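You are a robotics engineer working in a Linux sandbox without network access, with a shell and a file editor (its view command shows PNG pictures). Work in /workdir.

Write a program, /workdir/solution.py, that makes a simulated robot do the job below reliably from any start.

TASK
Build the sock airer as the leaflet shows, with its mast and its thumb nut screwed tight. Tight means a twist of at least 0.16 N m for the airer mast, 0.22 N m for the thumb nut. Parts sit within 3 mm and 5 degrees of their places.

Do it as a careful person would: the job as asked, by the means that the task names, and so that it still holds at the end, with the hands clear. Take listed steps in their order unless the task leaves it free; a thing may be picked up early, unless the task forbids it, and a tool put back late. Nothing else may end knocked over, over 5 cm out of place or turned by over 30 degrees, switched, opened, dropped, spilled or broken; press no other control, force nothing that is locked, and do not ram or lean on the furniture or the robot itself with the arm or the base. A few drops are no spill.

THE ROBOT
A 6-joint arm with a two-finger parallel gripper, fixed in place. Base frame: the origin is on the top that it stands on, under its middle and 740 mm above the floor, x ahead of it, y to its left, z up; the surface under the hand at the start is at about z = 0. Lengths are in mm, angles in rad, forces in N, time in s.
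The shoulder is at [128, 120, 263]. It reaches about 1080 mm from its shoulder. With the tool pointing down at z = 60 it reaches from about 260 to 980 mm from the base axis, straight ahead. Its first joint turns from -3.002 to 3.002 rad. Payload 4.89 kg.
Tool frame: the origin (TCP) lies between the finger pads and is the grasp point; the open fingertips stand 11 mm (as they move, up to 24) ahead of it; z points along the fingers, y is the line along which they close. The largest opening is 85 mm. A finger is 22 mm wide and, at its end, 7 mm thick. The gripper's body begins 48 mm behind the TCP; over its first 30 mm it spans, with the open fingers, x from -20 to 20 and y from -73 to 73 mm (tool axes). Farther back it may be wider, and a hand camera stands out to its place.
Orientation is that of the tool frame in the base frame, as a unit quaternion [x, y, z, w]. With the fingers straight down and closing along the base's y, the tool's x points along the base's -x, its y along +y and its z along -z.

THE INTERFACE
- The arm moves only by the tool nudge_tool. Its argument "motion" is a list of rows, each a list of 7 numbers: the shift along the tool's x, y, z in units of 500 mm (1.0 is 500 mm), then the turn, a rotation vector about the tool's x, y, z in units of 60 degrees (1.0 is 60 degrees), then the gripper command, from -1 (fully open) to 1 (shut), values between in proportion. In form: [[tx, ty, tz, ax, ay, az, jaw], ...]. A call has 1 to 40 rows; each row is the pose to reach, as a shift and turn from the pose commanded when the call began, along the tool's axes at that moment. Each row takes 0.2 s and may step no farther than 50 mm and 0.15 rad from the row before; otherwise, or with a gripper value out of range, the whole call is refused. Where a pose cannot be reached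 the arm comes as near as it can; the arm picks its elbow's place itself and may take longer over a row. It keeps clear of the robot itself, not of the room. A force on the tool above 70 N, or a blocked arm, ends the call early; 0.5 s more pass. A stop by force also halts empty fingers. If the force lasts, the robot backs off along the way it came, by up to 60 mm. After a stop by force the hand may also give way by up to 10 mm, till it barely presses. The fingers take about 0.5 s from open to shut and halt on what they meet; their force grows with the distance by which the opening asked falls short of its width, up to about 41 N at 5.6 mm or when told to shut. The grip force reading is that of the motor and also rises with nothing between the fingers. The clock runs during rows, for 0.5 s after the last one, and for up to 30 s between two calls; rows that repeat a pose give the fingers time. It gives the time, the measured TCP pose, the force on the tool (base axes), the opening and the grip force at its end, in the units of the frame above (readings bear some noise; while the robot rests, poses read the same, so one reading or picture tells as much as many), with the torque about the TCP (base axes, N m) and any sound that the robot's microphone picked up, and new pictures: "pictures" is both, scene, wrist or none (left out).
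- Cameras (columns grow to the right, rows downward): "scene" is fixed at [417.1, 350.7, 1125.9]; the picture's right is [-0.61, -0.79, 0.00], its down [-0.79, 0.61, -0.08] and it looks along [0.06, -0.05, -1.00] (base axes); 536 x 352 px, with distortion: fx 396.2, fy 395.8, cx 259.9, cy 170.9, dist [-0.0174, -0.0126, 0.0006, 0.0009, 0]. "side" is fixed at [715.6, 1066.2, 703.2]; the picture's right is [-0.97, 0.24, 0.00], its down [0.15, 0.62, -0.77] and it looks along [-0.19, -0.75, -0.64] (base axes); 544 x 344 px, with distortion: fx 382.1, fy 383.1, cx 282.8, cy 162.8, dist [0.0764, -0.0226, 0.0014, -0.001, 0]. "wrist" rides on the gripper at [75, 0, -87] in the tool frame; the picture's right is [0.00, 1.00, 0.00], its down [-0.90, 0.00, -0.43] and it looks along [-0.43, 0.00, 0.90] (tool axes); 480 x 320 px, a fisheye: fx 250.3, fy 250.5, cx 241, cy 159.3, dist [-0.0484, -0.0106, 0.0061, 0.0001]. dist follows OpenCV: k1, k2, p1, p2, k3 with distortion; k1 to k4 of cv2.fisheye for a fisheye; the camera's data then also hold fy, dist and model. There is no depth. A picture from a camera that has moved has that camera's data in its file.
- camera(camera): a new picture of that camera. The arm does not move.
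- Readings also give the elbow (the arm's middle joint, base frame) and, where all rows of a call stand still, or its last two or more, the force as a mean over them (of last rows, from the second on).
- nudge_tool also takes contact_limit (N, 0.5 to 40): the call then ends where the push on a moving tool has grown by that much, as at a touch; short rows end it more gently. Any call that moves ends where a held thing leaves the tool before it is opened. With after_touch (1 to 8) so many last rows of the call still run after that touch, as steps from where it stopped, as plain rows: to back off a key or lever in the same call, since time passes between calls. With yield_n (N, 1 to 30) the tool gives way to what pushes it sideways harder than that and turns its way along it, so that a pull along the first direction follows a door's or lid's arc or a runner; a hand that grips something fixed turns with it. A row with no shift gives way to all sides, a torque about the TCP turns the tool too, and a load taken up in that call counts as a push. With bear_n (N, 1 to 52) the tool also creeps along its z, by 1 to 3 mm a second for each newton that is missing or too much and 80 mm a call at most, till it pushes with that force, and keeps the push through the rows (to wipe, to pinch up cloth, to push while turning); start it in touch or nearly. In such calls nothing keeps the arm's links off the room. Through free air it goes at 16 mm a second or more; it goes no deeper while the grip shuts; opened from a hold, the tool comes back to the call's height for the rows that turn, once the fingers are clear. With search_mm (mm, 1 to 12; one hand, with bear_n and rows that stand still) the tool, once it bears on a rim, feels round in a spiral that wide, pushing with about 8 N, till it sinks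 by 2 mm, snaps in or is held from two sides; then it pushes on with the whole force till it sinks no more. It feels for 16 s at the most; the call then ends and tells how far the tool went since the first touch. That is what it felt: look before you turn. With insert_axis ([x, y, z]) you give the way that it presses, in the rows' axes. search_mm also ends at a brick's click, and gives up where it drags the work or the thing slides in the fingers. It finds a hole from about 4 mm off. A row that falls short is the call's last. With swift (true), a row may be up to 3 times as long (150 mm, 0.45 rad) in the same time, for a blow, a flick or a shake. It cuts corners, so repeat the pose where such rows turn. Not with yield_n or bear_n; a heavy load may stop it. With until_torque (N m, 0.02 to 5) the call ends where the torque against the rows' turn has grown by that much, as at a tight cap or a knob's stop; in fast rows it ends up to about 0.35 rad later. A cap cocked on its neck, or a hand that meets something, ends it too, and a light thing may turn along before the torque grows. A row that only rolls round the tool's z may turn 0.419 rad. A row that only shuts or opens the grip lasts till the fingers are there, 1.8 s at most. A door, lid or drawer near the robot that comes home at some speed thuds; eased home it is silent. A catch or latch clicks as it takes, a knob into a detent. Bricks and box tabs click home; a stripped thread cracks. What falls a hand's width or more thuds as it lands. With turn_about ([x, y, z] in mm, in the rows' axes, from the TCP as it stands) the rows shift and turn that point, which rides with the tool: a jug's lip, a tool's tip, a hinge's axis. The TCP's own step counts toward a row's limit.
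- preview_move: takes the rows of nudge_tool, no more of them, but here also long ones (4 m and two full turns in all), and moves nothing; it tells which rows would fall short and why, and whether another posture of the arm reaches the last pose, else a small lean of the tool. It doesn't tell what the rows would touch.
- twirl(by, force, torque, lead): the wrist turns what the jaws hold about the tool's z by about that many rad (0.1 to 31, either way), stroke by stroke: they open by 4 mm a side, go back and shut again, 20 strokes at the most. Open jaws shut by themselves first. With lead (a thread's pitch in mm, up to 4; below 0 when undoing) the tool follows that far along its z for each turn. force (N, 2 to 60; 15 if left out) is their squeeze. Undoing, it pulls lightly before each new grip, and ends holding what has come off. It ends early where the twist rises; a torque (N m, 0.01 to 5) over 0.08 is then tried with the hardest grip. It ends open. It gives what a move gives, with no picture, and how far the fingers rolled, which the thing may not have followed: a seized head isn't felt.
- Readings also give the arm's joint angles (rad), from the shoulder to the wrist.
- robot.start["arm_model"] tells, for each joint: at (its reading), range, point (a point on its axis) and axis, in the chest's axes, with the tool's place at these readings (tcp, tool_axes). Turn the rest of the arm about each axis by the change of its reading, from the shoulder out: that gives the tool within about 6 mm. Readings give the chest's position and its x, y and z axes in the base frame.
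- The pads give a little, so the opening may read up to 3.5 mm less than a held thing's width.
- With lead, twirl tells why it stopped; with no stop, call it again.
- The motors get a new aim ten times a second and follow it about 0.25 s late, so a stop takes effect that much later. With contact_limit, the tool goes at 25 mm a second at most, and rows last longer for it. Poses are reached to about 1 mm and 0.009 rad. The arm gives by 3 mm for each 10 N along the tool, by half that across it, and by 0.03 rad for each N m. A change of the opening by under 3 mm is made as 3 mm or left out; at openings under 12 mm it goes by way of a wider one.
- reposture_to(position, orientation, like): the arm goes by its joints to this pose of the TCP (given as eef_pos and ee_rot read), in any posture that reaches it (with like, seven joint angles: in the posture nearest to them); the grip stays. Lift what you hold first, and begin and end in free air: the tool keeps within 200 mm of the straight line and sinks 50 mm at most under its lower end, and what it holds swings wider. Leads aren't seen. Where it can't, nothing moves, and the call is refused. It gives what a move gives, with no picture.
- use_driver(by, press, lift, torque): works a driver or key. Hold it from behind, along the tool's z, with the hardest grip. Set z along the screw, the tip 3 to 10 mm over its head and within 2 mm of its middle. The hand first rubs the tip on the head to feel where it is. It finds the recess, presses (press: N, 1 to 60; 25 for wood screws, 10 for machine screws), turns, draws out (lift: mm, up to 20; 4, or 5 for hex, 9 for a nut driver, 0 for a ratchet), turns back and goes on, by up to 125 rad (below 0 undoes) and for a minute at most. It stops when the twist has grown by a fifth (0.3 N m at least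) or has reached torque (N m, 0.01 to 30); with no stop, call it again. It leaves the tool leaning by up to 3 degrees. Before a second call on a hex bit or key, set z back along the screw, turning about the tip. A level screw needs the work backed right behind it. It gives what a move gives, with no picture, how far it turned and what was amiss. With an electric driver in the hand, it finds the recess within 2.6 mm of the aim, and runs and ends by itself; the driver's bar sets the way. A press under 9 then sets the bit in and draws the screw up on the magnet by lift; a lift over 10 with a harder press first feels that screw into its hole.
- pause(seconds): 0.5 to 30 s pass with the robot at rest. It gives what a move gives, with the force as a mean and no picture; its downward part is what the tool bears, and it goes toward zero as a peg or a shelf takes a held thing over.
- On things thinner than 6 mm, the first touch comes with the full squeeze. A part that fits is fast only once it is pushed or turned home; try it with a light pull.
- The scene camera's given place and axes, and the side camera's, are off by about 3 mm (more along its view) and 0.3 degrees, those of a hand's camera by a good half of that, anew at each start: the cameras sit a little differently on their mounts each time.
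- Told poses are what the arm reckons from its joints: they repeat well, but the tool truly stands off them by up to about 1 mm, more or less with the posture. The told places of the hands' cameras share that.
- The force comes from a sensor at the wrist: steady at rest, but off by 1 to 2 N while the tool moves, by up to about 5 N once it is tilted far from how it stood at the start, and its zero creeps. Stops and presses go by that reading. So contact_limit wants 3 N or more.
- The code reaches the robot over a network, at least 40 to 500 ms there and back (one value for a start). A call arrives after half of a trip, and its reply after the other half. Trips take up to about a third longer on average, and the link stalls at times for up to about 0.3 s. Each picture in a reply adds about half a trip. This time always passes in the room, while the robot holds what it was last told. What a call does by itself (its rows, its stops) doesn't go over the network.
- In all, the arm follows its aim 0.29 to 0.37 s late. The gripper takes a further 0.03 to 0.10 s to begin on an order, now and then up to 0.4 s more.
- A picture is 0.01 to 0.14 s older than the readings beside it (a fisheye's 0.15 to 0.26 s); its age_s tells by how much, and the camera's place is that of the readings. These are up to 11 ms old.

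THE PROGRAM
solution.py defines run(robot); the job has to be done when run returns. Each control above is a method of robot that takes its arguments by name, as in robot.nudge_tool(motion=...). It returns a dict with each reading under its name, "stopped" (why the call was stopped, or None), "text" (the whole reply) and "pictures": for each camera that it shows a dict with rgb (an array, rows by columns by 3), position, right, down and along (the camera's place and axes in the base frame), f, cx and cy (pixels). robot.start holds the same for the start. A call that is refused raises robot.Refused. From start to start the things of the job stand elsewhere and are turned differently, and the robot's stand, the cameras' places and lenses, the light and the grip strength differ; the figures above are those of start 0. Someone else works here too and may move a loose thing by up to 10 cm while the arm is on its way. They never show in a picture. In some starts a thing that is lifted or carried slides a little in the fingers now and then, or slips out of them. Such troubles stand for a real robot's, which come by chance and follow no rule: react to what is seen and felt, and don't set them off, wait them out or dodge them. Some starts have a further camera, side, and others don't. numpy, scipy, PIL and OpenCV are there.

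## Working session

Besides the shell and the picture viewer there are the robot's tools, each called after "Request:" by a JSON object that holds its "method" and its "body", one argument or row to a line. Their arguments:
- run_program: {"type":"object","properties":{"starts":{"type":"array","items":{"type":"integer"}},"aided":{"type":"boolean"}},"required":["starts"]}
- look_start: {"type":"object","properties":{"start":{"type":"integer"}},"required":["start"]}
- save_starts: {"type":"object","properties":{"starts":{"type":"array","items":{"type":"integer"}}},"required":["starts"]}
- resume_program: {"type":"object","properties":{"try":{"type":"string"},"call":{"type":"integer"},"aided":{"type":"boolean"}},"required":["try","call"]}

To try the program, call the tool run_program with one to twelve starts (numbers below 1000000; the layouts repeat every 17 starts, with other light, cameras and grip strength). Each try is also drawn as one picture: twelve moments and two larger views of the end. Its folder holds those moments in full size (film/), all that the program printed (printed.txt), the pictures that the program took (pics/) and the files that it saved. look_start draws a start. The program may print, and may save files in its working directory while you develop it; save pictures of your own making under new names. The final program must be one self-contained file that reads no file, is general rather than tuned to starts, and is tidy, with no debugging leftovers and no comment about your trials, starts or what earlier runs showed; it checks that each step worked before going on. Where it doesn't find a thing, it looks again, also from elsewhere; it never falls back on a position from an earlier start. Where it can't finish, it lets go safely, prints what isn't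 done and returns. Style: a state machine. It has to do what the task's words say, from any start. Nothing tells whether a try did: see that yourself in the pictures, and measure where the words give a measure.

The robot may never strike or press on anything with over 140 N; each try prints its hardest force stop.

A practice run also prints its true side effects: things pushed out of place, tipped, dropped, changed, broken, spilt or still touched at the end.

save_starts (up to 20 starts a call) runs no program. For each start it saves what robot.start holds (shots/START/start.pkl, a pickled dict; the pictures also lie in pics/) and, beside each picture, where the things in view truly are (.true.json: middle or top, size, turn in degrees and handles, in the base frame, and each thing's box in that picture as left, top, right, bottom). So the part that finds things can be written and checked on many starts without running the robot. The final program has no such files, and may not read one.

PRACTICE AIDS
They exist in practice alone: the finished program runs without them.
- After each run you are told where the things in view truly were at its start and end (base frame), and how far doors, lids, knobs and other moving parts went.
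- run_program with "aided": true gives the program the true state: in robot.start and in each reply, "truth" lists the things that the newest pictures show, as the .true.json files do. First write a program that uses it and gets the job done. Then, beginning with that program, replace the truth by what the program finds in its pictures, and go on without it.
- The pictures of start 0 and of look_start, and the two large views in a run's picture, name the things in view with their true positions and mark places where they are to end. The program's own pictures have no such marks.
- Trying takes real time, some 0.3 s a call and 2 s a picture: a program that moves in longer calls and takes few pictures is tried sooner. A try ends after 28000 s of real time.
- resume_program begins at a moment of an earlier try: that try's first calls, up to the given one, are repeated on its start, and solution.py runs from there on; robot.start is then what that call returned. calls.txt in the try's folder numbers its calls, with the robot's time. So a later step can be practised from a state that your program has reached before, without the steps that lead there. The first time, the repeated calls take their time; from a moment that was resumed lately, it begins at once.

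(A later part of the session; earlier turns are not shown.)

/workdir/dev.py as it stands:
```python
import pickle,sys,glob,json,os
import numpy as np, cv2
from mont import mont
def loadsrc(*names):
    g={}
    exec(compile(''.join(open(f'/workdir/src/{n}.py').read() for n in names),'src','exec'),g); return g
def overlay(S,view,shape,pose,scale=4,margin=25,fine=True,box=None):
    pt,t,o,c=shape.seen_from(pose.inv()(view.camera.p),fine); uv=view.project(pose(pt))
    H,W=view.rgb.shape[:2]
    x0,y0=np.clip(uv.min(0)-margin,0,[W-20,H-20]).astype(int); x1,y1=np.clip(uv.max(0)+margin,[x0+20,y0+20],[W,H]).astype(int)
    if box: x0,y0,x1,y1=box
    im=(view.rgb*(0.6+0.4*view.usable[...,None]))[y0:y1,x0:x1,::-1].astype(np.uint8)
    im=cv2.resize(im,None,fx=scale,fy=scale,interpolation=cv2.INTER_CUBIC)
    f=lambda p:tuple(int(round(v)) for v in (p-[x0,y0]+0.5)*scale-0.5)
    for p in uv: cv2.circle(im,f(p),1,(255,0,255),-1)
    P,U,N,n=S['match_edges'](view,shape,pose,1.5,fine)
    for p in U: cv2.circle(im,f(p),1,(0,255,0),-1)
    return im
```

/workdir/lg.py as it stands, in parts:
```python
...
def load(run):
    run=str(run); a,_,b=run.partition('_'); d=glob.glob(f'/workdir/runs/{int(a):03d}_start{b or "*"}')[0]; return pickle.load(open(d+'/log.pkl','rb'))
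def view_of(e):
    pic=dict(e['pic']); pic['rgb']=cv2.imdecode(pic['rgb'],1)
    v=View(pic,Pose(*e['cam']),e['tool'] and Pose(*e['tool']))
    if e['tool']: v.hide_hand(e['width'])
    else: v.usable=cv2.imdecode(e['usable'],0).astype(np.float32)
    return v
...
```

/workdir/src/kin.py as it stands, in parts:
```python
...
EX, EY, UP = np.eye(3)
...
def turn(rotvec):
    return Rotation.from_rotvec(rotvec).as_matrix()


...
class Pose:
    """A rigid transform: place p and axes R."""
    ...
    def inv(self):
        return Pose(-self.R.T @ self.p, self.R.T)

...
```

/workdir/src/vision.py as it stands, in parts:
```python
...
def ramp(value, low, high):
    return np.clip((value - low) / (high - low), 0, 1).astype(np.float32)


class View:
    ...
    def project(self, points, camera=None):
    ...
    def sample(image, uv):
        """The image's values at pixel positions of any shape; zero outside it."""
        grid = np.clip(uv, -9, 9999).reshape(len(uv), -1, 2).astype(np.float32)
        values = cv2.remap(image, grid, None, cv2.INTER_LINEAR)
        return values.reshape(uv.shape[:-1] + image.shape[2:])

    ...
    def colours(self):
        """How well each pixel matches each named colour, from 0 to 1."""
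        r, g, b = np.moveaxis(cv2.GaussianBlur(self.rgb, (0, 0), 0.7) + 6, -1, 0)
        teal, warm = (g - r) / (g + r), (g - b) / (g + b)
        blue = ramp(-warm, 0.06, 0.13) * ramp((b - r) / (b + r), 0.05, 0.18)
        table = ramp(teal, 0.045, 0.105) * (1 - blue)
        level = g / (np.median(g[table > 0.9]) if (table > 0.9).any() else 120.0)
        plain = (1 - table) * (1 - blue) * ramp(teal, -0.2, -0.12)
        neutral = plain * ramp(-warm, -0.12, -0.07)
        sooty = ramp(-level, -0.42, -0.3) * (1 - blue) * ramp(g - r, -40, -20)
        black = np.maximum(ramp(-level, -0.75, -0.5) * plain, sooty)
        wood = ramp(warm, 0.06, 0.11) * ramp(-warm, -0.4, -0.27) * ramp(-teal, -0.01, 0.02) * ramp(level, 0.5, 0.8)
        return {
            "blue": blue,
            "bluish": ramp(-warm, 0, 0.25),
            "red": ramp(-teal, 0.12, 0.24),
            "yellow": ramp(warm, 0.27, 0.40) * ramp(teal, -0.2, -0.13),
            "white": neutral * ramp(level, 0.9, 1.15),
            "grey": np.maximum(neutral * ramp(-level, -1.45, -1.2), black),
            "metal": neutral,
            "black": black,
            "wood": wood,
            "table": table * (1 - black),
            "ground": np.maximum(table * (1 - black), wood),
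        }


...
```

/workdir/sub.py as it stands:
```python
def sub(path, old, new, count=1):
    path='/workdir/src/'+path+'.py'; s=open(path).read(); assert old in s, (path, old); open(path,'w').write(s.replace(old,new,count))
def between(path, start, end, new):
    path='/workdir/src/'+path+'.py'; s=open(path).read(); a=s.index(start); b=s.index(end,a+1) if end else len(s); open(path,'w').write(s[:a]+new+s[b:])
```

Request:
{"method": "run_program", "body": {
  "starts": [73,74,75,76,77,78,79,80,81,82,86,88]
}}

```text
start 73: the program ran to its end; ended at 808 s after 284 calls; force stops 0; side effects: none; picture: runs/046_start73/film.png
truly, at the start (base frame, mm): airer foot middle [486.0, 242.0, 25.0], turned -40.0 degrees; drip dish middle [675.0, 151.0, 11.0], turned 143.0 degrees; slotted crown middle [545.0, 395.0, 12.0], turned 16.0 degrees; airer arm middle [879.0, 291.0, 34.0], turned -45.0 degrees; airer arm middle [849.0, 261.0, 34.0], turned -45.0 degrees; airer arm middle [820.0, 231.0, 34.0], turned -45.0 degrees; airer arm middle [511.0, -77.0, 34.0], turned -45.0 degrees; airer arm middle [482.0, -107.0, 34.0], turned -45.0 degrees; airer arm middle [452.0, -136.0, 34.0], turned -45.0 degrees; locking disc middle [369.0, 143.0, 4.0], turned 71.0 degrees; airer mast middle [558.0, 28.0, 15.0], turned -66.0 degrees; thumb nut middle [389.0, -175.0, 13.0], turned -52.0 degrees
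truly, at the end (base frame, mm): airer foot middle [486.0, 242.0, 25.0], turned -40.0 degrees; drip dish middle [486.0, 242.0, 25.0], turned 144.0 degrees; slotted crown middle [486.0, 243.0, 184.0], turned 45.0 degrees; airer arm middle [468.0, 312.0, 189.0], turned 105.0 degrees; airer arm middle [556.0, 224.0, 189.0], turned -15.0 degrees; airer arm middle [538.0, 293.0, 189.0], turned 45.0 degrees; airer arm middle [435.0, 192.0, 189.0], turned -135.0 degrees; airer arm middle [416.0, 262.0, 189.0], turned 165.0 degrees; airer arm middle [504.0, 173.0, 189.0], turned -75.0 degrees; locking disc middle [486.0, 242.0, 213.0], turned 42.0 degrees; airer mast middle [486.0, 242.0, 134.0], turned 93.0 degrees; thumb nut middle [486.0, 242.0, 230.0], turned -83.0 degrees
calls 284 views 67 real 853 s

start 74: the program ran to its end; ended at 907 s after 337 calls; force stops 0; side effects: none; picture: runs/046_start74/film.png
truly, at the start (base frame, mm): airer foot middle [509.0, -264.0, 25.0], turned -179.0 degrees; drip dish middle [693.0, -219.0, 11.0], turned -177.0 degrees; slotted crown middle [604.0, -419.0, 12.0], turned 96.0 degrees; airer arm middle [877.0, -416.0, 34.0], turned -90.0 degrees; airer arm middle [835.0, -416.0, 34.0], turned -90.0 degrees; airer arm middle [793.0, -416.0, 34.0], turned -90.0 degrees; airer arm middle [357.0, -416.0, 34.0], turned -90.0 degrees; airer arm middle [315.0, -416.0, 34.0], turned -90.0 degrees; airer arm middle [273.0, -416.0, 34.0], turned -90.0 degrees; locking disc middle [184.0, -265.0, 8.0], turned -13.0 degrees; airer mast middle [358.0, -106.0, 15.0], turned -86.0 degrees; thumb nut middle [140.0, -410.0, 13.0], turned -146.0 degrees; sock airer leaflet middle [643.0, -604.0, 133.0], turned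 175.0 degrees
truly, at the end (base frame, mm): airer foot middle [508.0, -264.0, 25.0], turned -179.0 degrees; drip dish middle [509.0, -265.0, 25.0], turned -179.0 degrees; slotted crown middle [508.0, -263.0, 183.0], turned 78.0 degrees; airer arm middle [439.0, -285.0, 189.0], turned -162.0 degrees; airer arm middle [577.0, -242.0, 189.0], turned 18.0 degrees; airer arm middle [561.0, -312.0, 189.0], turned -42.0 degrees; airer arm middle [523.0, -193.0, 189.0], turned 78.0 degrees; airer arm middle [492.0, -334.0, 189.0], turned -103.0 degrees; airer arm middle [455.0, -215.0, 189.0], turned 138.0 degrees; locking disc middle [508.0, -264.0, 213.0], turned -80.0 degrees; airer mast middle [508.0, -264.0, 133.0], turned -38.0 degrees; thumb nut middle [508.0, -264.0, 230.0], turned 152.0 degrees; sock airer leaflet middle [643.0, -604.0, 133.0], turned 175.0 degrees
grasp, disc: it has moved
screw, nut: it is tight 4 mm over its seat
calls 337 views 72 real 1017 s

start 75: the program ran to its end; ended at 785 s after 290 calls; force stops 0; side effects: none; picture: runs/046_start75/film.png
truly, at the start (base frame, mm): airer foot middle [492.0, 301.0, 25.0], turned -106.0 degrees; drip dish middle [598.0, 512.0, 11.0], turned -90.0 degrees; slotted crown middle [933.0, 536.0, 12.0], turned -97.0 degrees; airer arm middle [844.0, 397.0, 34.0], turned -45.0 degrees; airer arm middle [814.0, 367.0, 34.0], turned -45.0 degrees; airer arm middle [784.0, 337.0, 34.0], turned -45.0 degrees; airer arm middle [476.0, 29.0, 34.0], turned -45.0 degrees; airer arm middle [446.0, -1.0, 34.0], turned -45.0 degrees; airer arm middle [416.0, -30.0, 34.0], turned -45.0 degrees; locking disc middle [646.0, 225.0, 4.0], turned -166.0 degrees; airer mast middle [375.0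, -131.0, 15.0], turned -160.0 degrees; thumb nut middle [366.0, 184.0, 21.0], turned -141.0 degrees; wool rinse flask cap middle [476.0, -295.0, 177.0], turned -133.0 degrees; sock airer leaflet middle [780.0, 70.0, 133.0], turned -134.0 degrees; wool rinse flask middle [476.0, -295.0, 93.0], turned -133.0 degrees
truly, at the end (base frame, mm): airer foot middle [492.0, 301.0, 25.0], turned -106.0 degrees; drip dish middle [492.0, 301.0, 25.0], turned -91.0 degrees; slotted crown middle [492.0, 301.0, 183.0], turned -57.0 degrees; airer arm middle [458.0, 237.0, 189.0], turned -118.0 degrees; airer arm middle [531.0, 240.0, 189.0], turned -58.0 degrees; airer arm middle [564.0, 304.0, 189.0], turned 2.0 degrees; airer arm middle [420.0, 298.0, 189.0], turned -178.0 degrees; airer arm middle [454.0, 362.0, 189.0], turned 122.0 degrees; airer arm middle [526.0, 365.0, 189.0], turned 62.0 degrees; locking disc middle [492.0, 301.0, 213.0], turned 110.0 degrees; airer mast middle [492.0, 301.0, 133.0], turned 57.0 degrees; thumb nut middle [492.0, 301.0, 230.0], turned 141.0 degrees; sock airer leaflet middle [780.0, 70.0, 133.0], turned -134.0 degrees
grasp, dish: the dish is not where it was
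calls 290 views 78 real 882 s

start 76: the program ran to its end; ended at 803 s after 273 calls; force stops 0; side effects: none; picture: runs/046_start76/film.png
truly, at the start (base frame, mm): airer foot middle [497.0, 90.0, 25.0], turned -44.0 degrees; drip dish middle [462.0, 559.0, 11.0], turned 64.0 degrees; slotted crown middle [657.0, 166.0, 12.0], turned -116.0 degrees; airer arm middle [773.0, 326.0, 34.0], turned -45.0 degrees; airer arm middle [743.0, 296.0, 34.0], turned -45.0 degrees; airer arm middle [714.0, 266.0, 34.0], turned -45.0 degrees; airer arm middle [405.0, -42.0, 34.0], turned -45.0 degrees; airer arm middle [375.0, -71.0, 34.0], turned -45.0 degrees; airer arm middle [346.0, -101.0, 34.0], turned -45.0 degrees; locking disc middle [580.0, 300.0, 4.0], turned 84.0 degrees; airer mast middle [377.0, 107.0, 15.0], turned -115.0 degrees; thumb nut middle [294.0, 183.0, 13.0], turned 98.0 degrees
truly, at the end (base frame, mm): airer foot middle [497.0, 90.0, 25.0], turned -44.0 degrees; drip dish middle [498.0, 89.0, 25.0], turned 64.0 degrees; slotted crown middle [497.0, 90.0, 183.0], turned -95.0 degrees; airer arm middle [490.0, 18.0, 189.0], turned -96.0 degrees; airer arm middle [504.0, 162.0, 189.0], turned 84.0 degrees; airer arm middle [556.0, 47.0, 189.0], turned -36.0 degrees; airer arm middle [431.0, 60.0, 189.0], turned -156.0 degrees; airer arm middle [563.0, 119.0, 189.0], turned 24.0 degrees; airer arm middle [439.0, 132.0, 189.0], turned 144.0 degrees; locking disc middle [497.0, 90.0, 213.0], turned 49.0 degrees; airer mast middle [497.0, 90.0, 133.0], turned 25.0 degrees; thumb nut middle [497.0, 90.0, 230.0], turned 65.0 degrees; sock airer leaflet middle [669.0, -64.0, 133.0], turned -135.0 degrees
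calls 273 views 65 real 840 s

start 77: the program ran to its end; ended at 1906 s after 626 calls; force stops 0; side effects: none; picture: runs/046_start77/film.png
truly, at the start (base frame, mm): airer foot middle [485.0, -277.0, 25.0], turned -137.0 degrees; drip dish middle [718.0, -127.0, 11.0], turned -38.0 degrees; slotted crown middle [909.0, -249.0, 12.0], turned 109.0 degrees; airer arm middle [827.0, -366.0, 34.0], turned -90.0 degrees; airer arm middle [785.0, -366.0, 34.0], turned -90.0 degrees; airer arm middle [743.0, -366.0, 34.0], turned -90.0 degrees; airer arm middle [307.0, -366.0, 34.0], turned -90.0 degrees; airer arm middle [265.0, -366.0, 34.0], turned -90.0 degrees; airer arm middle [223.0, -366.0, 34.0], turned -90.0 degrees; locking disc middle [515.0, -97.0, 4.0], turned 12.0 degrees; airer mast middle [102.0, -254.0, 16.0], turned 16.0 degrees; thumb nut middle [177.0, -361.0, 15.0], turned -1.0 degrees
truly, at the end (base frame, mm): airer foot middle [485.0, -277.0, 25.0], turned -138.0 degrees; drip dish middle [485.0, -276.0, 25.0], turned -38.0 degrees; slotted crown middle [485.0, -277.0, 183.0], turned 103.0 degrees; airer arm middle [416.0, -255.0, 189.0], turned 163.0 degrees; airer arm middle [538.0, -227.0, 189.0], turned 43.0 degrees; airer arm middle [502.0, -347.0, 189.0], turned -77.0 degrees; airer arm middle [433.0, -326.0, 189.0], turned -137.0 degrees; airer arm middle [469.0, -206.0, 189.0], turned 103.0 degrees; airer arm middle [555.0, -298.0, 189.0], turned -17.0 degrees; locking disc middle [485.0, -276.0, 213.0], turned -18.0 degrees; airer mast middle [485.0, -277.0, 133.0], turned -78.0 degrees; thumb nut middle [485.0, -277.0, 230.0], turned -15.0 degrees; sock airer leaflet middle [515.0, -544.0, 133.0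], turned -178.0 degrees
look, mast: it has moved
aim, arm: it has swung in the fingers
aim, arm: it has swung in the fingers
aim, arm: it has swung in the fingers
aim, arm: it has swung in the fingers
aim, arm: it has swung in the fingers
aim, arm: it has swung in the fingers
aim, arm: it has swung in the fingers
aim, arm: it has swung in the fingers
aim, arm: it has swung in the fingers
calls 626 views 165 real 1655 s

start 78: the program ran to its end; ended at 930 s after 319 calls; force stops 0; side effects: none; picture: runs/046_start78/film.png
truly, at the start (base frame, mm): airer foot middle [584.0, -316.0, 25.0], turned 95.0 degrees; drip dish middle [954.0, -131.0, 11.0], turned 136.0 degrees; slotted crown middle [972.0, -409.0, 12.0], turned -122.0 degrees; airer arm middle [877.0, -416.0, 34.0], turned -90.0 degrees; airer arm middle [835.0, -416.0, 34.0], turned -90.0 degrees; airer arm middle [793.0, -416.0, 34.0], turned -90.0 degrees; airer arm middle [357.0, -416.0, 34.0], turned -90.0 degrees; airer arm middle [315.0, -416.0, 34.0], turned -90.0 degrees; airer arm middle [273.0, -416.0, 34.0], turned -90.0 degrees; locking disc middle [314.0, -131.0, 4.0], turned 125.0 degrees; airer mast middle [454.0, -122.0, 15.0], turned -54.0 degrees; thumb nut middle [556.0, -471.0, 13.0], turned -89.0 degrees; wool rinse flask cap middle [128.0, -645.0, 177.0], turned -178.0 degrees; wool rinse flask middle [128.0, -645.0, 93.0], turned -178.0 degrees; sock airer leaflet middle [544.0, -619.0, 133.0], turned -177.0 degrees
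truly, at the end (base frame, mm): airer foot middle [584.0, -315.0, 25.0], turned 95.0 degrees; drip dish middle [584.0, -315.0, 25.0], turned 136.0 degrees; slotted crown middle [584.0, -315.0, 183.0], turned -126.0 degrees; airer arm middle [541.0, -373.0, 189.0], turned -126.0 degrees; airer arm middle [555.0, -249.0, 189.0], turned 113.0 degrees; airer arm middle [513.0, -307.0, 189.0], turned 174.0 degrees; airer arm middle [656.0, -324.0, 189.0], turned -7.0 degrees; airer arm middle [613.0, -381.0, 189.0], turned -66.0 degrees; airer arm middle [627.0, -257.0, 189.0], turned 54.0 degrees; locking disc middle [585.0, -315.0, 213.0], turned 108.0 degrees; airer mast middle [584.0, -315.0, 133.0], turned -27.0 degrees; thumb nut middle [584.0, -315.0, 230.0], turned -101.0 degrees; sock airer leaflet middle [544.0, -619.0, 133.0], turned -177.0 degrees
grasp, arm: it slipped out of the fingers
calls 319 views 71 real 941 s

start 79: the program ran to its end; ended at 787 s after 299 calls; force stops 0; side effects: none; picture: runs/046_start79/film.png
truly, at the start (base frame, mm): airer foot middle [476.0, 289.0, 25.0], turned 43.0 degrees; drip dish middle [668.0, 190.0, 11.0], turned -12.0 degrees; slotted crown middle [767.0, 500.0, 12.0], turned 88.0 degrees; airer arm middle [844.0, 326.0, 34.0], turned -45.0 degrees; airer arm middle [814.0, 296.0, 34.0], turned -45.0 degrees; airer arm middle [784.0, 267.0, 34.0], turned -45.0 degrees; airer arm middle [476.0, -42.0, 34.0], turned -45.0 degrees; airer arm middle [446.0, -71.0, 34.0], turned -45.0 degrees; airer arm middle [416.0, -101.0, 34.0], turned -45.0 degrees; locking disc middle [523.0, 131.0, 4.0], turned 13.0 degrees; airer mast middle [523.0, -17.0, 18.0], turned -164.0 degrees; thumb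 nut middle [294.0, -4.0, 21.0], turned -179.0 degrees; sock airer leaflet middle [765.0, -23.0, 133.0], turned -135.0 degrees
truly, at the end (base frame, mm): airer foot middle [472.0, 234.0, 25.0], turned 42.0 degrees; drip dish middle [472.0, 233.0, 25.0], turned -133.0 degrees; slotted crown middle [472.0, 234.0, 183.0], turned 149.0 degrees; airer arm middle [471.0, 162.0, 189.0], turned -91.0 degrees; airer arm middle [473.0, 306.0, 189.0], turned 89.0 degrees; airer arm middle [409.0, 199.0, 189.0], turned -151.0 degrees; airer arm middle [410.0, 271.0, 189.0], turned 149.0 degrees; airer arm middle [534.0, 196.0, 189.0], turned -31.0 degrees; airer arm middle [535.0, 269.0, 189.0], turned 29.0 degrees; locking disc middle [472.0, 234.0, 213.0], turned -33.0 degrees; airer mast middle [472.0, 234.0, 133.0], turned 23.0 degrees; thumb nut middle [472.0, 234.0, 230.0], turned 112.0 degrees; sock airer leaflet middle [765.0, -23.0, 133.0], turned -135.0 degrees
aim, dish: the foot is not where it was
calls 299 views 79 real 925 s

start 80: the program ran to its end; ended at 949 s after 332 calls; force stops 0; side effects: none; picture: runs/046_start80/film.png
truly, at the start (base frame, mm): airer foot middle [428.0, 318.0, 25.0], turned -98.0 degrees; drip dish middle [591.0, 573.0, 11.0], turned 119.0 degrees; slotted crown middle [603.0, 161.0, 12.0], turned 85.0 degrees; airer arm middle [844.0, 397.0, 34.0], turned -45.0 degrees; airer arm middle [814.0, 367.0, 34.0], turned -45.0 degrees; airer arm middle [784.0, 337.0, 34.0], turned -45.0 degrees; airer arm middle [476.0, 29.0, 34.0], turned -45.0 degrees; airer arm middle [446.0, -1.0, 34.0], turned -45.0 degrees; airer arm middle [416.0, -30.0, 34.0], turned -45.0 degrees; locking disc middle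 [543.0, 62.0, 4.0], turned 16.0 degrees; airer mast middle [359.0, -68.0, 15.0], turned 162.0 degrees; thumb nut middle [536.0, -123.0, 13.0], turned 172.0 degrees; sock airer leaflet middle [790.0, 39.0, 133.0], turned -136.0 degrees
truly, at the end (base frame, mm): airer foot middle [428.0, 318.0, 25.0], turned -98.0 degrees; drip dish middle [428.0, 318.0, 25.0], turned 119.0 degrees; slotted crown middle [428.0, 319.0, 183.0], turned 79.0 degrees; airer arm middle [414.0, 248.0, 189.0], turned -101.0 degrees; airer arm middle [442.0, 390.0, 189.0], turned 79.0 degrees; airer arm middle [496.0, 342.0, 189.0], turned 19.0 degrees; airer arm middle [374.0, 366.0, 189.0], turned 139.0 degrees; airer arm middle [482.0, 271.0, 189.0], turned -41.0 degrees; airer arm middle [359.0, 296.0, 189.0], turned -162.0 degrees; locking disc middle [428.0, 318.0, 213.0], turned -80.0 degrees; airer mast middle [428.0, 318.0, 133.0], turned 8.0 degrees; thumb nut middle [428.0, 318.0, 230.0], turned 85.0 degrees
grasp, arm: it slipped out of the fingers
calls 332 views 73 real 1032 s

start 81: the program ran to its end; ended at 774 s after 290 calls; force stops 0; side effects: none; picture: runs/046_start81/film.png
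truly, at the start (base frame, mm): airer foot middle [398.0, -488.0, 25.0], turned 161.0 degrees; drip dish middle [104.0, -513.0, 11.0], turned -135.0 degrees; slotted crown middle [186.0, -349.0, 12.0], turned 3.0 degrees; airer arm middle [416.0, -223.0, 34.0], turned 0.0 degrees; airer arm middle [416.0, -265.0, 34.0], turned 0.0 degrees; airer arm middle [416.0, -307.0, 34.0], turned 0.0 degrees; airer arm middle [416.0, -743.0, 34.0], turned 0.0 degrees; airer arm middle [416.0, -785.0, 34.0], turned 0.0 degrees; airer arm middle [416.0, -827.0, 34.0], turned 0.0 degrees; locking disc middle [302.0, -738.0, 9.0], turned 135.0 degrees; airer mast middle [351.0, -887.0, 17.0], turned -45.0 degrees; thumb nut middle [126.0, -795.0, 13.0], turned 42.0 degrees; sock clip pot cap middle [637.0, -58.0, 52.0], turned -92.0 degrees; sock clip pot middle [637.0, -58.0, 28.0], turned -92.0 degrees; mesh bag carton middle [634.0, 67.0, 75.0], turned -91.0 degrees; sock airer leaflet middle [633.0, -463.0, 133.0], turned -89.0 degrees
truly, at the end (base frame, mm): airer foot middle [398.0, -488.0, 25.0], turned 161.0 degrees; drip dish middle [399.0, -488.0, 25.0], turned -131.0 degrees; slotted crown middle [398.0, -488.0, 183.0], turned -64.0 degrees; airer arm middle [429.0, -553.0, 189.0], turned -64.0 degrees; airer arm middle [358.0, -548.0, 189.0], turned -124.0 degrees; airer arm middle [439.0, -428.0, 189.0], turned 56.0 degrees; airer arm middle [367.0, -423.0, 189.0], turned 116.0 degrees; airer arm middle [470.0, -493.0, 189.0], turned -4.0 degrees; airer arm middle [326.0, -483.0, 189.0], turned 176.0 degrees; locking disc middle [398.0, -488.0, 213.0], turned 75.0 degrees; airer mast middle [398.0, -488.0, 133.0], turned 91.0 degrees; thumb nut middle [398.0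, -488.0, 230.0], turned -56.0 degrees; sock airer leaflet middle [633.0, -463.0, 133.0], turned -89.0 degrees
calls 290 views 65 real 853 s

start 82: the program ran to its end; ended at 776 s after 267 calls; force stops 0; side effects: none; picture: runs/046_start82/film.png
truly, at the start (base frame, mm): airer foot middle [634.0, 97.0, 25.0], turned 45.0 degrees; drip dish middle [624.0, 458.0, 11.0], turned 76.0 degrees; slotted crown middle [816.0, 598.0, 12.0], turned 167.0 degrees; airer arm middle [914.0, 326.0, 34.0], turned -45.0 degrees; airer arm middle [885.0, 296.0, 34.0], turned -45.0 degrees; airer arm middle [855.0, 266.0, 34.0], turned -45.0 degrees; airer arm middle [547.0, -42.0, 34.0], turned -45.0 degrees; airer arm middle [517.0, -72.0, 34.0], turned -45.0 degrees; airer arm middle [487.0, -101.0, 34.0], turned -45.0 degrees; locking disc middle [607.0, 277.0, 4.0], turned -43.0 degrees; airer mast middle [499.0, 38.0, 23.0], turned 0.0 degrees; thumb nut middle [407.0, -158.0, 13.0], turned 113.0 degrees
truly, at the end (base frame, mm): airer foot middle [634.0, 97.0, 25.0], turned 45.0 degrees; drip dish middle [633.0, 97.0, 25.0], turned 75.0 degrees; slotted crown middle [634.0, 97.0, 183.0], turned -154.0 degrees; airer arm middle [639.0, 169.0, 189.0], turned 86.0 degrees; airer arm middle [628.0, 25.0, 189.0], turned -94.0 degrees; airer arm middle [693.0, 57.0, 189.0], turned -34.0 degrees; airer arm middle [569.0, 66.0, 189.0], turned -154.0 degrees; airer arm middle [699.0, 128.0, 189.0], turned 26.0 degrees; airer arm middle [574.0, 138.0, 189.0], turned 146.0 degrees; locking disc middle [634.0, 97.0, 213.0], turned -77.0 degrees; airer mast middle [634.0, 97.0, 133.0], turned 10.0 degrees; thumb nut middle [633.0, 97.0, 230.0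], turned 84.0 degrees; sock airer leaflet middle [857.0, -6.0, 133.0], turned -140.0 degrees
calls 267 views 65 real 857 s

start 86: the program ran to its end; ended at 746 s after 297 calls; force stops 0; side effects: none; picture: runs/046_start86/film.png
truly, at the start (base frame, mm): airer foot middle [375.0, -539.0, 25.0], turned 80.0 degrees; drip dish middle [135.0, -429.0, 11.0], turned 65.0 degrees; slotted crown middle [215.0, -232.0, 12.0], turned 44.0 degrees; airer arm middle [416.0, -223.0, 34.0], turned 0.0 degrees; airer arm middle [416.0, -265.0, 34.0], turned 0.0 degrees; airer arm middle [416.0, -307.0, 34.0], turned 0.0 degrees; airer arm middle [416.0, -743.0, 34.0], turned 0.0 degrees; airer arm middle [416.0, -785.0, 34.0], turned 0.0 degrees; airer arm middle [416.0, -827.0, 34.0], turned 0.0 degrees; locking disc middle [233.0, -797.0, 12.0], turned 64.0 degrees; airer mast middle [91.0, -687.0, 15.0], turned -94.0 degrees; thumb nut middle [207.0, -566.0, 13.0], turned -15.0 degrees; sock airer leaflet middle [611.0, -476.0, 133.0], turned -87.0 degrees
truly, at the end (base frame, mm): airer foot middle [375.0, -539.0, 25.0], turned 80.0 degrees; drip dish middle [375.0, -540.0, 25.0], turned 64.0 degrees; slotted crown middle [375.0, -539.0, 183.0], turned 21.0 degrees; airer arm middle [443.0, -513.0, 189.0], turned 21.0 degrees; airer arm middle [431.0, -584.0, 189.0], turned -39.0 degrees; airer arm middle [364.0, -610.0, 189.0], turned -99.0 degrees; airer arm middle [387.0, -467.0, 189.0], turned 81.0 degrees; airer arm middle [319.0, -493.0, 189.0], turned 141.0 degrees; airer arm middle [307.0, -564.0, 189.0], turned -159.0 degrees; locking disc middle [375.0, -539.0, 213.0], turned 31.0 degrees; airer mast middle [375.0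, -539.0, 133.0], turned 83.0 degrees; thumb nut middle [375.0, -539.0, 230.0], turned -89.0 degrees; sock airer leaflet middle [611.0, -476.0, 133.0], turned -87.0 degrees
calls 297 views 63 real 843 s

start 88: the program ran to its end; ended at 810 s after 306 calls; force stops 0; side effects: none; picture: runs/046_start88/film.png
truly, at the start (base frame, mm): airer foot middle [578.0, 169.0, 25.0], turned 142.0 degrees; drip dish middle [524.0, 424.0, 11.0], turned -123.0 degrees; slotted crown middle [390.0, 191.0, 12.0], turned -49.0 degrees; airer arm middle [773.0, 326.0, 34.0], turned -45.0 degrees; airer arm middle [743.0, 296.0, 34.0], turned -45.0 degrees; airer arm middle [713.0, 267.0, 34.0], turned -45.0 degrees; airer arm middle [405.0, -42.0, 34.0], turned -45.0 degrees; airer arm middle [375.0, -71.0, 34.0], turned -45.0 degrees; airer arm middle [346.0, -101.0, 34.0], turned -45.0 degrees; locking disc middle [486.0, 21.0, 4.0], turned -89.0 degrees; airer mast middle [416.0, 103.0, 15.0], turned 50.0 degrees; thumb nut middle [227.0, 191.0, 13.0], turned 47.0 degrees; wool rinse flask cap middle [405.0, -366.0, 177.0], turned -133.0 degrees; wool rinse flask middle [405.0, -366.0, 93.0], turned -133.0 degrees; washing line carton middle [313.0, -459.0, 40.0], turned -133.0 degrees; sock airer leaflet middle [698.0, -22.0, 133.0], turned -136.0 degrees
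truly, at the end (base frame, mm): airer foot middle [578.0, 169.0, 25.0], turned 142.0 degrees; drip dish middle [579.0, 169.0, 25.0], turned -122.0 degrees; slotted crown middle [578.0, 169.0, 183.0], turned -112.0 degrees; airer arm middle [534.0, 226.0, 189.0], turned 128.0 degrees; airer arm middle [551.0, 102.0, 189.0], turned -112.0 degrees; airer arm middle [605.0, 236.0, 189.0], turned 68.0 degrees; airer arm middle [622.0, 112.0, 189.0], turned -52.0 degrees; airer arm middle [506.0, 159.0, 189.0], turned -172.0 degrees; airer arm middle [649.0, 179.0, 189.0], turned 8.0 degrees; locking disc middle [578.0, 169.0, 213.0], turned 152.0 degrees; airer mast middle [578.0, 169.0, 133.0], turned 8.0 degrees; thumb nut middle [578.0, 169.0, 230.0], turned -83.0 degrees; sock airer leaflet middle [698.0, -22.0, 133.0], turned -136.0 degrees
grasp, nut: row 1 steps farther than a row can; nothing moved
calls 305 views 69 real 924 s
```

```bash
cd /workdir; grep -n -B6 -A3 "swung" runs/046_start77/log.txt | cut -c1-170 | head -60; echo; grep -n -B12 -A12 "Refused" runs/046_start88/log.txt | cut -c1-190 | head -60; echo; grep -B14 -A14 "over its seat" runs/046_start74/log.txt | cut -c1-200
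```

```text
153-    view 32 wrist_view call 113 tcp [ 307.3 -337.9   70.6]
154-      fit arm 0.87 241 moved [ 0.15 -0.33  0.  ] [ 0.   0.  -0.2] at [ 307.5 -313.3   22.5]
155-    grip [25.   0.  43.5] [ 0.  0. -1.] open 26 cost 1.5 w 8.0 aside False rough False
156-AIM arm call 116 t 350
157-    view 33 wrist_view call 119 tcp [ 473.2 -218.2  263.2]
158-      fit tang 1.00 66 moved [-0.11 -0.75  0.36] [ 0. -0.  0.] at [ 478.3 -244.8  220.2]
159:  TROUBLE Trouble('it has swung in the fingers')
160-    grip [ 5.22 -0.25 50.62] [ 0.44 -0.   -0.9 ] seat [ 484.66 -276.39  171.  ]
161-RECOVER arm call 119 t 359
162-SET_ASIDE arm call 120 t 360
--
168-    view 35 wrist_view call 130 tcp [ 265.5 -338.3   70. ]
169-      fit arm 0.85 234 moved [-0.01 -0.07  0.  ] [ 0.   0.  -0.1] at [ 265.3 -313.4   22.5]
170-    grip [25.   0.  43.5] [ 0.  0. -1.] open 26 cost 1.5 w 8.0 aside False rough False
171-AIM arm call 133 t 389
172-    view 36 wrist_view call 136 tcp [ 473.1 -218.4  262.8]
173-      fit tang 1.00 74 moved [-0.08 -0.87  0.31] [-0. -0. -0.] at [ 478.5 -245.   219.7]
174:  TROUBLE Trouble('it has swung in the fingers')
175-    grip [10.21 -0.24 49.89] [ 0.35 -0.   -0.94] seat [789.85  20.97   9.  ]
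176-RECOVER arm call 136 t 399
177-SET_ASIDE arm call 137 t 400
--
183-    view 38 wrist_view call 147 tcp [ 742.7 -338.2   70.2]
184-      fit arm 0.84 233 moved [ 0.46 -0.38 -0.  ] [0.  0.  0.1] at [ 743.4 -313.5   22.5]
185-    grip [25.   0.  43.5] [ 0.  0. -1.] open 26 cost 1.5 w 8.0 aside False rough False
186-AIM arm call 150 t 427
187-    view 39 wrist_view call 153 tcp [ 472.7 -218.2  263.3]
188-      fit tang 0.96 69 moved [-0.11 -0.74  0.31] [ 0.  0. -0.] at [ 477.9 -245.2  220.2]
189:  TROUBLE Trouble('it has swung in the fingers')
190-    grip [ 7.6  -0.25 50.54] [ 0.4  -0.   -0.92] seat [ 770.61 -139.12    9.  ]
191-RECOVER arm call 153 t 438
192-SET_ASIDE arm call 154 t 439
--
198-    view 41 wrist_view call 165 tcp [ 222.8 -338.4   70.5]
199-      fit arm 0.80 220 moved [-0.13 -0.18 -0.  ] [ 0.   0.  -0.3] at [ 223.2 -313.5   22.5]
200-    grip [25.   0.  43.5] [ 0.  0. -1.] open 26 cost 1.5 w 8.0 aside False rough False
201-AIM arm call 168 t 468
202-    view 42 wrist_view call 171 tcp [ 472.5 -218.4  263. ]
203-      fit tang 1.00 66 moved [-0.15 -0.74  0.34] [0. 0. 0.] at [ 477.7 -245.   219.9]
204:  TROUBLE Trouble('it has swung in the fingers')
205-    grip [ 5.41 -0.27 50.69] [ 0.44 -0.   -0.9 ] seat [649.85  20.31   9.  ]
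206-RECOVER arm call 171 t 477
207-SET_ASIDE arm call 172 t 478
--
213-    view 44 wrist_view call 182 tcp [ 785.5 -338.5   70.1]
214-      fit arm 0.85 234 moved [ 0.34 -0.26  0.  ] [ 0.   0.  -0.1] at [ 785.4 -313.3   22.5]
215-    grip [25.   0.  43.5] [ 0.  0. -1.] open 26 cost 1.5 w 8.0 aside False rough False
216-AIM arm call 185 t 505
217-    view 45 wrist_view call 188 tcp [ 473.1 -218.7  262.9]
218-      fit tang 0.99 67 moved [-0.02 -0.93  0.39] [ 0. -0. -0.] at [ 478.8 -245.   219.8]
219:  TROUBLE Trouble('it has swung in the fingers')
220-    grip [ 7.4  -0.2  50.29] [ 0.4  -0.   -0.92] seat [690.33 -79.5    9.  ]
221-RECOVER arm call 188 t 515
222-SET_ASIDE arm call 189 t 517
--
228-    view 47 wrist_view call 199 tcp [ 827.2 -338.2   70.3]
229-      fit arm 0.91 252 moved [ 0.4  -0.52  0.  ] [ 0.   0.  -0.1] at [ 827.3 -313.5   22.5]
230-    grip [25.   0.  43.5] [ 0.  0. -1.] open 26 cost 1.5 w 8.0 aside False rough False
231-AIM arm call 202 t 542
232-    view 48 wrist_view call 205 tcp [ 473.7 -218.6  263.2]

284-      fit disc 0.90 128 moved [-0.56 -2.06  1.72] [0.1 0.1 0. ] at [577.  167.5 211.2]
285-CHOOSE disc call 257 t 598
286-LOOK nut call 257 t 598
287-    view 58 wrist_view call 259 tcp [223.7 239.4  99.2]
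288-      fit nut 1.00 71 moved [ 1.69 -1.17  0.7 ] [0.4 1.9 0. ] at [226.  190.6   0.7]
289-      fit nut 0.99 70 moved [ 0.43 -0.1   0.02] [0. 0. 0.] at [226.4 190.5   0. ]
290-      fit nut 0.99 70 moved [-0.08  0.65 -0.01] [0. 0. 0.] at [226.4 191.1  25. ]
291-GRASP nut call 259 t 602
292-    view 59 wrist_view call 262 tcp [226.6 200.6  33.5]
293-      fit nut 0.88 45 moved [-0.1   0.49  2.8 ] [0.3 0.2 0. ] at [226.3 190.9   2.8]
294-      fit nut 0.88 45 moved [0.06 0.21 0.13] [0. 0. 0.] at [226.4 191.2   0.1]
295-      fit nut 0.88 45 moved [ 0.02 -0.45 -0.03] [0. 0. 0.] at [226.4 190.7  25. ]
296:  TROUBLE Refused('row 1 steps farther than a row can; nothing moved')
297-Traceback (most recent call last):
298-  File "solution.py", line 2003, in state
299-    try: return f()
300-                ~^^
301-  File "solution.py", line 1779, in grasp
302-    if not blocked and hand.touch(tool):
303-                       ~~~~~~~~~~^^^^^^
304-  File "solution.py", line 1354, in touch
305-    return self.run_through([goal], 6, contact_limit=force)
306-           ~~~~~~~~~~~~~~~~^^^^^^^^^^^^^^^^^^^^^^^^^^^^^^^^
307-  File "solution.py", line 1337, in run_through
308-    self.nudge(rows, **options)
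309-    ~~~~~~~~~~^^^^^^^^^^^^^^^^^
310-  File "solution.py", line 1323, in nudge
311-    self.read(self.robot.nudge_tool(motion=np.array(rows).tolist(), **options))
312-              ~~~~~~~~~~~~~~~~~~~~~^^^^^^^^^^^^^^^^^^^^^^^^^^^^^^^^^^^^^^^^^^^
313-  File "solution.py", line 1946, in call
314-    o = getattr(s.r, name)(**kw); s.n += 1; s.last = o
317-           ~~~~~~~~~~~~^^
320:Refused: row 1 steps farther than a row can; nothing moved
321-
322-    grip [ 0.    8.3  29.42] [-0.   -0.5  -0.87] open 54 cost 2.0 w 54.5 aside False rough False
323-RECOVER nut call 263 t 608
324-LOOK nut call 265 t 609
325-    view 60 wrist_view call 267 tcp [226.8 261.2  85.4]
326-      fit nut 1.00 71 moved [ 0.21 -0.12  2.32] [-3.4 -0.3  0. ] at [226.6 190.6   2.3]
327-      fit nut 1.00 71 moved [-0.1  -0.46  0.02] [0. 0. 0.] at [226.5 190.1   0. ]
328-      fit nut 1.00 71 moved [ 0.01  1.86 -0.02] [0. 0. 0.] at [226.5 192.   25. ]
329-GRASP nut call 267 t 612
330-    view 61 wrist_view call 270 tcp [226.7 199.6  32.8]
331-      fit nut 0.92 47 moved [-0.07  0.86  2.15] [ 0.8 -0.5  0. ] at [226.5 191.    2.2]
332-      fit nut 0.90 46 moved [-0.16 -0.03  0.11] [0. 0. 0.] at [226.3 190.9   0.1]

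    #290 nudge_tool [510.5, -263.2, 256.7] F [0.5, 0.2, 0.1] w 33.6 | stopped in row 3: the force on the tool changed by as much as was asked; th 
    #291 nudge_tool [508.9, -263.5, 252.1] F [-2.0, -1.0, 0.6] w 33.6 | stopped in row 3: it sank and bears again, or is held from two sides; the c // mean force: [-1.02, -0.31, 5.09] / the tool went 
    over seat 0.3 miss [-2.3  -0.49]
RELEASE nut call 291 t 683
CHECK nut call 293 t 686
    view 65 wrist_view call 294 tcp [ 509.5 -263.9  302.2]
      fit nut 1.00 71 moved [-0.78 -0.5   1.96] [0.  0.2 0. ] at [ 510.1 -264.2  227. ]
SCREW nut call 294 t 686
    view 66 wrist_view call 296 tcp [ 511.1 -263.3  289.8]
      fit foot 1.00 113 moved [0.12 0.28 0.  ] [0. 0. 0.] at [ 510.9 -263.4    0. ]
    view 67 wrist_view call 314 tcp [ 508.4 -263.6  289.9]
      fit foot 0.81 91 moved [0.01 0.19 0.  ] [0. 0. 0.] at [ 511.  -263.2    0. ]
    view 68 wrist_view call 315 tcp [ 508.4 -263.6  289.9]
      fit nut 1.00 71 moved [-0.05 -0.49  3.78] [0. 0. 0.] at [ 510.9 -263.7  221.3]
  TROUBLE Trouble('it is tight 4 mm over its seat')
    #309 twirl [507.9, -263.6, 250.3] F [0.3, 0.4, -0.4] w 50.4 |  // mean force: [0.38, 0.43, -0.36] / fingers rolled: 16.232 / strokes: 6 
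    #310 twirl [508.2, -263.7, 249.6] F [0.2, 0.1, -0.4] w 50.4 |  // mean force: [0.28, 0.12, -0.52] / fingers rolled: 15.708 / strokes: 6 
    #311 twirl [508.5, -263.7, 248.8] F [0.5, 0.1, -0.7] w 49.7 | the twist at the wrist rose to the torque asked for // mean force: [0.48, -0.01, -0.65] / fingers rolled: 5.917 / strokes: 4 
RECOVER nut call 315 t 979
SCREW nut call 317 t 980
    view 69 wrist_view call 319 tcp [ 511.2 -262.2  289.3]
      fit foot 0.78 97 moved [0.3  0.03 0.  ] [0. 0. 0.] at [ 511.3 -263.2    0. ]
    view 70 wrist_view call 335 tcp [ 511.3 -263.2  290.4]
      fit foot 0.77 98 moved [-0.33 -0.03  0.  ] [0. 0. 0.] at [ 510.9 -263.2    0. ]
    view 71 wrist_view call 336 tcp [ 511.3 -263.2  290.4]
      fit nut 1.00 71 moved [-0.01 -0.6   3.44] [0. 0. 0.] at [ 510.9 -263.8  220.9]
    #332 twirl [511.2, -263.1, 246.1] F [0.4, 0.2, -0.3] w 50.4 | the twist at the wrist rose to the torque asked for // mean force: [0.6, 0.31, -0.44] / fingers rolled: 0.0 / strokes: 2 
CHOOSE nut call 336 t 1016
```

```bash
cd /workdir; grep -E "^AIM arm|swung|view .* wrist" runs/046_start77/log.txt | grep -A2 "^AIM arm" | grep -v "^--" | paste - - - | awk '{print $6,$7,$8,$14,$15,$16,$17,$18,$19,$20,$21}' | head -20; python3 lg.py 46_77 33 36
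```

```text
350 view 33 473.2 -218.2 263.2] TROUBLE Trouble('it has swung in
389 view 36 473.1 -218.4 262.8] TROUBLE Trouble('it has swung in
427 view 39 472.7 -218.2 263.3] TROUBLE Trouble('it has swung in
468 view 42 472.5 -218.4 263. ] TROUBLE Trouble('it has swung
505 view 45 473.1 -218.7 262.9] TROUBLE Trouble('it has swung in
542 view 48 473.7 -218.6 263.2] TROUBLE Trouble('it has swung in
598 view 55 473.9 -218.4 254.2] TROUBLE Trouble('it has swung in
655 view 62 473.9 -218.1 254. ] TROUBLE Trouble('it has swung
711 view 69 473.6 -218.6 253.7] view 70 wrist_view call 299
774 view 77 496.4 -333.4 253.4] view 78 wrist_view call 325
866 view 91 428.4 -253.3 253.4] view 92 wrist_view call 371
950 view 105 541. -295.5 253.3] view 106 wrist_view call 420
1094 view 125 438.7 -313.5 254.1] view 126 wrist_view call 486
1146 view 133 531.2 -238.2 253.9] TROUBLE Trouble('it has swung in
1301 view 152 530.8 -237.2 253.1] view 153 wrist_view call 582
```

View /workdir/v/a.png

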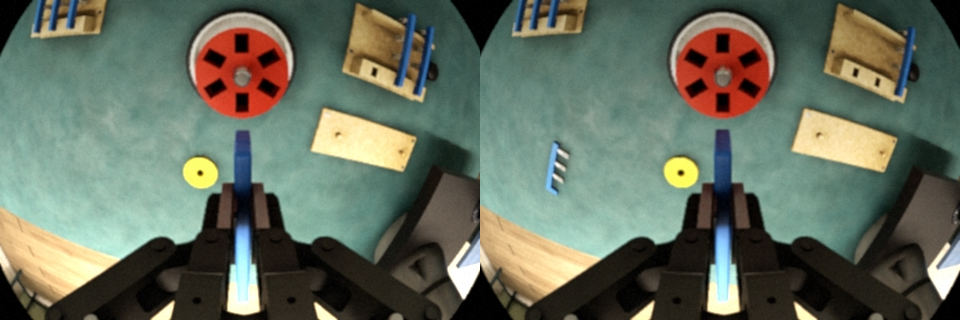

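```bash
cd /workdir; cat t54.py | head -30; cat > t69.py <<'E'
from lg import *
L,_=load(sys.argv[1]); e=L[int(sys.argv[2])]; v=view_of(e); guess=v.tool@Pose(*e['grip']).inv()
ends = np.array([(-5.6, 0, 0.4), (111.1, 0, 31.1)])
tip, far = v.project(guess(ends)); print(tip,far,v.last_row)
line = tip + np.arange(0.55, 1.12, 0.02)[:, None] * (far - tip)
for p,c,t,b in zip(line,v.sample(v.rgb,line),v.sample(v.colours['bluish'],line),v.sample(v.colours['black'],line)): print(p.round(),c.round(),'%.2f %.2f'%(t,b))
E
python3 t69.py 46_77 33
```

```text
from lg import *
for d in sorted(glob.glob('runs/031*')+glob.glob('runs/033*')+glob.glob('runs/039*')+glob.glob('runs/04*')):
    n=int(d.split('start')[1]); run=d[5:8]+'_%d'%n; L,_=load(run)
    for i,e in enumerate(L):
        if e['state']!='AIM' or e['part']=='arm': continue
        fs=[f for f in e['fits'] if f[0]==e['part']]
        if not fs: continue
        firm=fs[0]; g=Pose(firm[1],firm[2]); rest=fs[1:]
        slid=max(rest,key=lambda f:f[5]*f[6]); dist,ang=Pose(slid[3],slid[4]).gap(g)
        if dist>2.5 or ang>0.04 or firm[5]<0.6: print(run,i,e['part'],'firm %.2f %d'%firm[5:7],'slid %.2f %d'%slid[5:7],((slid[3]-g.p)@g.R).round(1),'%.0f deg'%np.degrees(ang),'TAKEN' if slid[6]>firm[6]*(0.9 if dist>3 or ang>.06 else 1.1) else '')
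[241.72 130.38] [241.61 301.34] 312
[242. 224.] [ 62.  84. 119.] 0.65 0.00
[242. 228.] [ 92. 132. 191.] 0.70 0.00
[242. 231.] [120. 170. 235.] 0.63 0.00
[242. 235.] [129. 184. 248.] 0.57 0.00
[242. 238.] [144. 206. 255.] 0.42 0.00
[242. 242.] [151. 219. 255.] 0.30 0.00
[242. 245.] [157. 229. 255.] 0.21 0.00
[242. 248.] [164. 235. 255.] 0.16 0.00
[242. 252.] [167. 240. 255.] 0.12 0.00
[242. 255.] [173. 246. 254.] 0.07 0.00
[242. 259.] [177. 250. 255.] 0.03 0.00
[242. 262.] [187. 255. 255.] 0.00 0.00
[242. 265.] [191. 255. 255.] 0.00 0.00
[242. 269.] [194. 254. 254.] 0.00 0.00
[242. 272.] [197. 253. 253.] 0.00 0.00
[242. 276.] [199. 253. 254.] 0.01 0.00
[242. 279.] [206. 255. 255.] 0.00 0.00
[242. 283.] [210. 254. 254.] 0.00 0.00
[242. 286.] [214. 253. 253.] 0.00 0.00
[242. 289.] [217. 255. 255.] 0.00 0.00
[242. 293.] [223. 255. 255.] 0.00 0.00
[242. 296.] [226. 254. 255.] 0.01 0.00
[242. 300.] [234. 253. 254.] 0.00 0.00
[242. 303.] [255. 255. 248.] 0.00 0.00
[242. 306.] [253. 254. 223.] 0.00 0.00
[242. 310.] [255. 254. 217.] 0.00 0.00
[242. 313.] [233. 226. 183.] 0.00 0.00
[242. 317.] [24. 20. 10.] 0.00 1.00
[242. 320.] [0. 0. 0.] 0.00 0.00
```

```bash
cd /workdir; cat > p23.py <<'E'
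from sub import *
sub('vision','''            "bluish": ramp(-warm, 0, 0.25),
''','''            "bluish": np.maximum(ramp(-warm, 0, 0.25), 0.3 * glare),
''')
sub('vision','''        table = ramp(teal''','''        glare = ramp(b, 250, 258) * ramp(b - r, 5, 20)
        table = ramp(teal''')
E
python3 p23.py; cat > t70.py <<'E'
from lg import *
import lg
rows=[]
for d in sorted(glob.glob('runs/031*')+glob.glob('runs/033*')+glob.glob('runs/039*')+glob.glob('runs/04[016]*')):
    n=int(d.split('start')[1]); run=d[5:8]+'_%d'%n; L,_=load(run)
    for i,e in enumerate(L):
        if e['state']!='AIM' or e['part']!='arm': continue
        v=view_of(e); guess=v.tool@Pose(*e['grip']).inv()
        def swung(shift, angle): return guess @ Pose(shift * EX, turn(angle * EY))
        ends = np.array([(-5.6, 0, 0.4), (111.1, 0, 31.1)])
        tip, far = v.project(guess(ends))
        line = tip + np.arange(-0.1, 1.3, 0.002)[:, None] * (far - tip)
        tint, black = (v.sample(v.colours[name], line) for name in ("bluish", "black"))
        deep, pale = (line[ndimage.binary_opening(mask, np.ones(9)), 1] for mask in (tint > 0.5, tint * (1 - black) > 0.1))
        if not len(deep) or not len(pale): print(run,i,'none'); continue
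        shift, angle = least_squares(lambda x: v.project(swung(*x)(ends))[:, 1] - (deep[0], pale[-1]), (0, 0), x_scale=(1, 0.02)).x
        rows.append((shift,angle))
        if angle>0.06 or abs(shift)>2.5: print(run,i,'%.1f %.2f'%(shift,angle),pale[-1]<v.last_row,np.round(e['grip'][0]))
rows=np.array(rows); print(len(rows),np.percentile(rows,[1,5,50,95,99],axis=0))
E
python3 t70.py
```

```text
031_20 48 -1.4 0.10 False [27. -0. 35.]
031_20 49 -0.4 0.09 False [28.  0. 35.]
031_20 50 -0.6 0.09 False [28.  0. 35.]
031_24 32 -2.2 0.18 True [25.  0. 34.]
031_33 28 -4.3 0.15 True [25.  0. 44.]
031_33 47 -2.7 0.05 True [25.  0. 44.]
033_36 36 -1.3 0.23 True [25.  0. 34.]
039_59 48 -2.9 0.07 True [25.  0. 44.]
039_63 46 -2.9 0.06 True [25.  0. 44.]
040_62 39 -2.2 0.09 True [25.  0. 44.]
040_67 56 -3.4 0.01 True [25.  0. 44.]
040_69 41 -2.7 0.20 True [26. -0. 43.]
040_71 57 -1.9 0.15 False [27. -0. 35.]
041_7 38 -2.4 0.17 False [29. -0. 36.]
046_75 53 -2.0 0.09 True [25.  0. 44.]
046_75 61 -1.4 0.07 True [25.  0. 44.]
046_77 62 -0.0 0.09 True [25.  0. 34.]
046_78 58 -0.9 0.12 True [25.  0. 34.]
046_80 60 -2.8 -0.02 False [25.  0. 34.]
046_81 36 -1.5 0.06 True [25.  0. 44.]
413 [[-2.82 -0.07]
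 [-1.95 -0.04]
 [-0.75 -0.01]
 [ 0.45  0.05]
 [ 1.07  0.15]]
```

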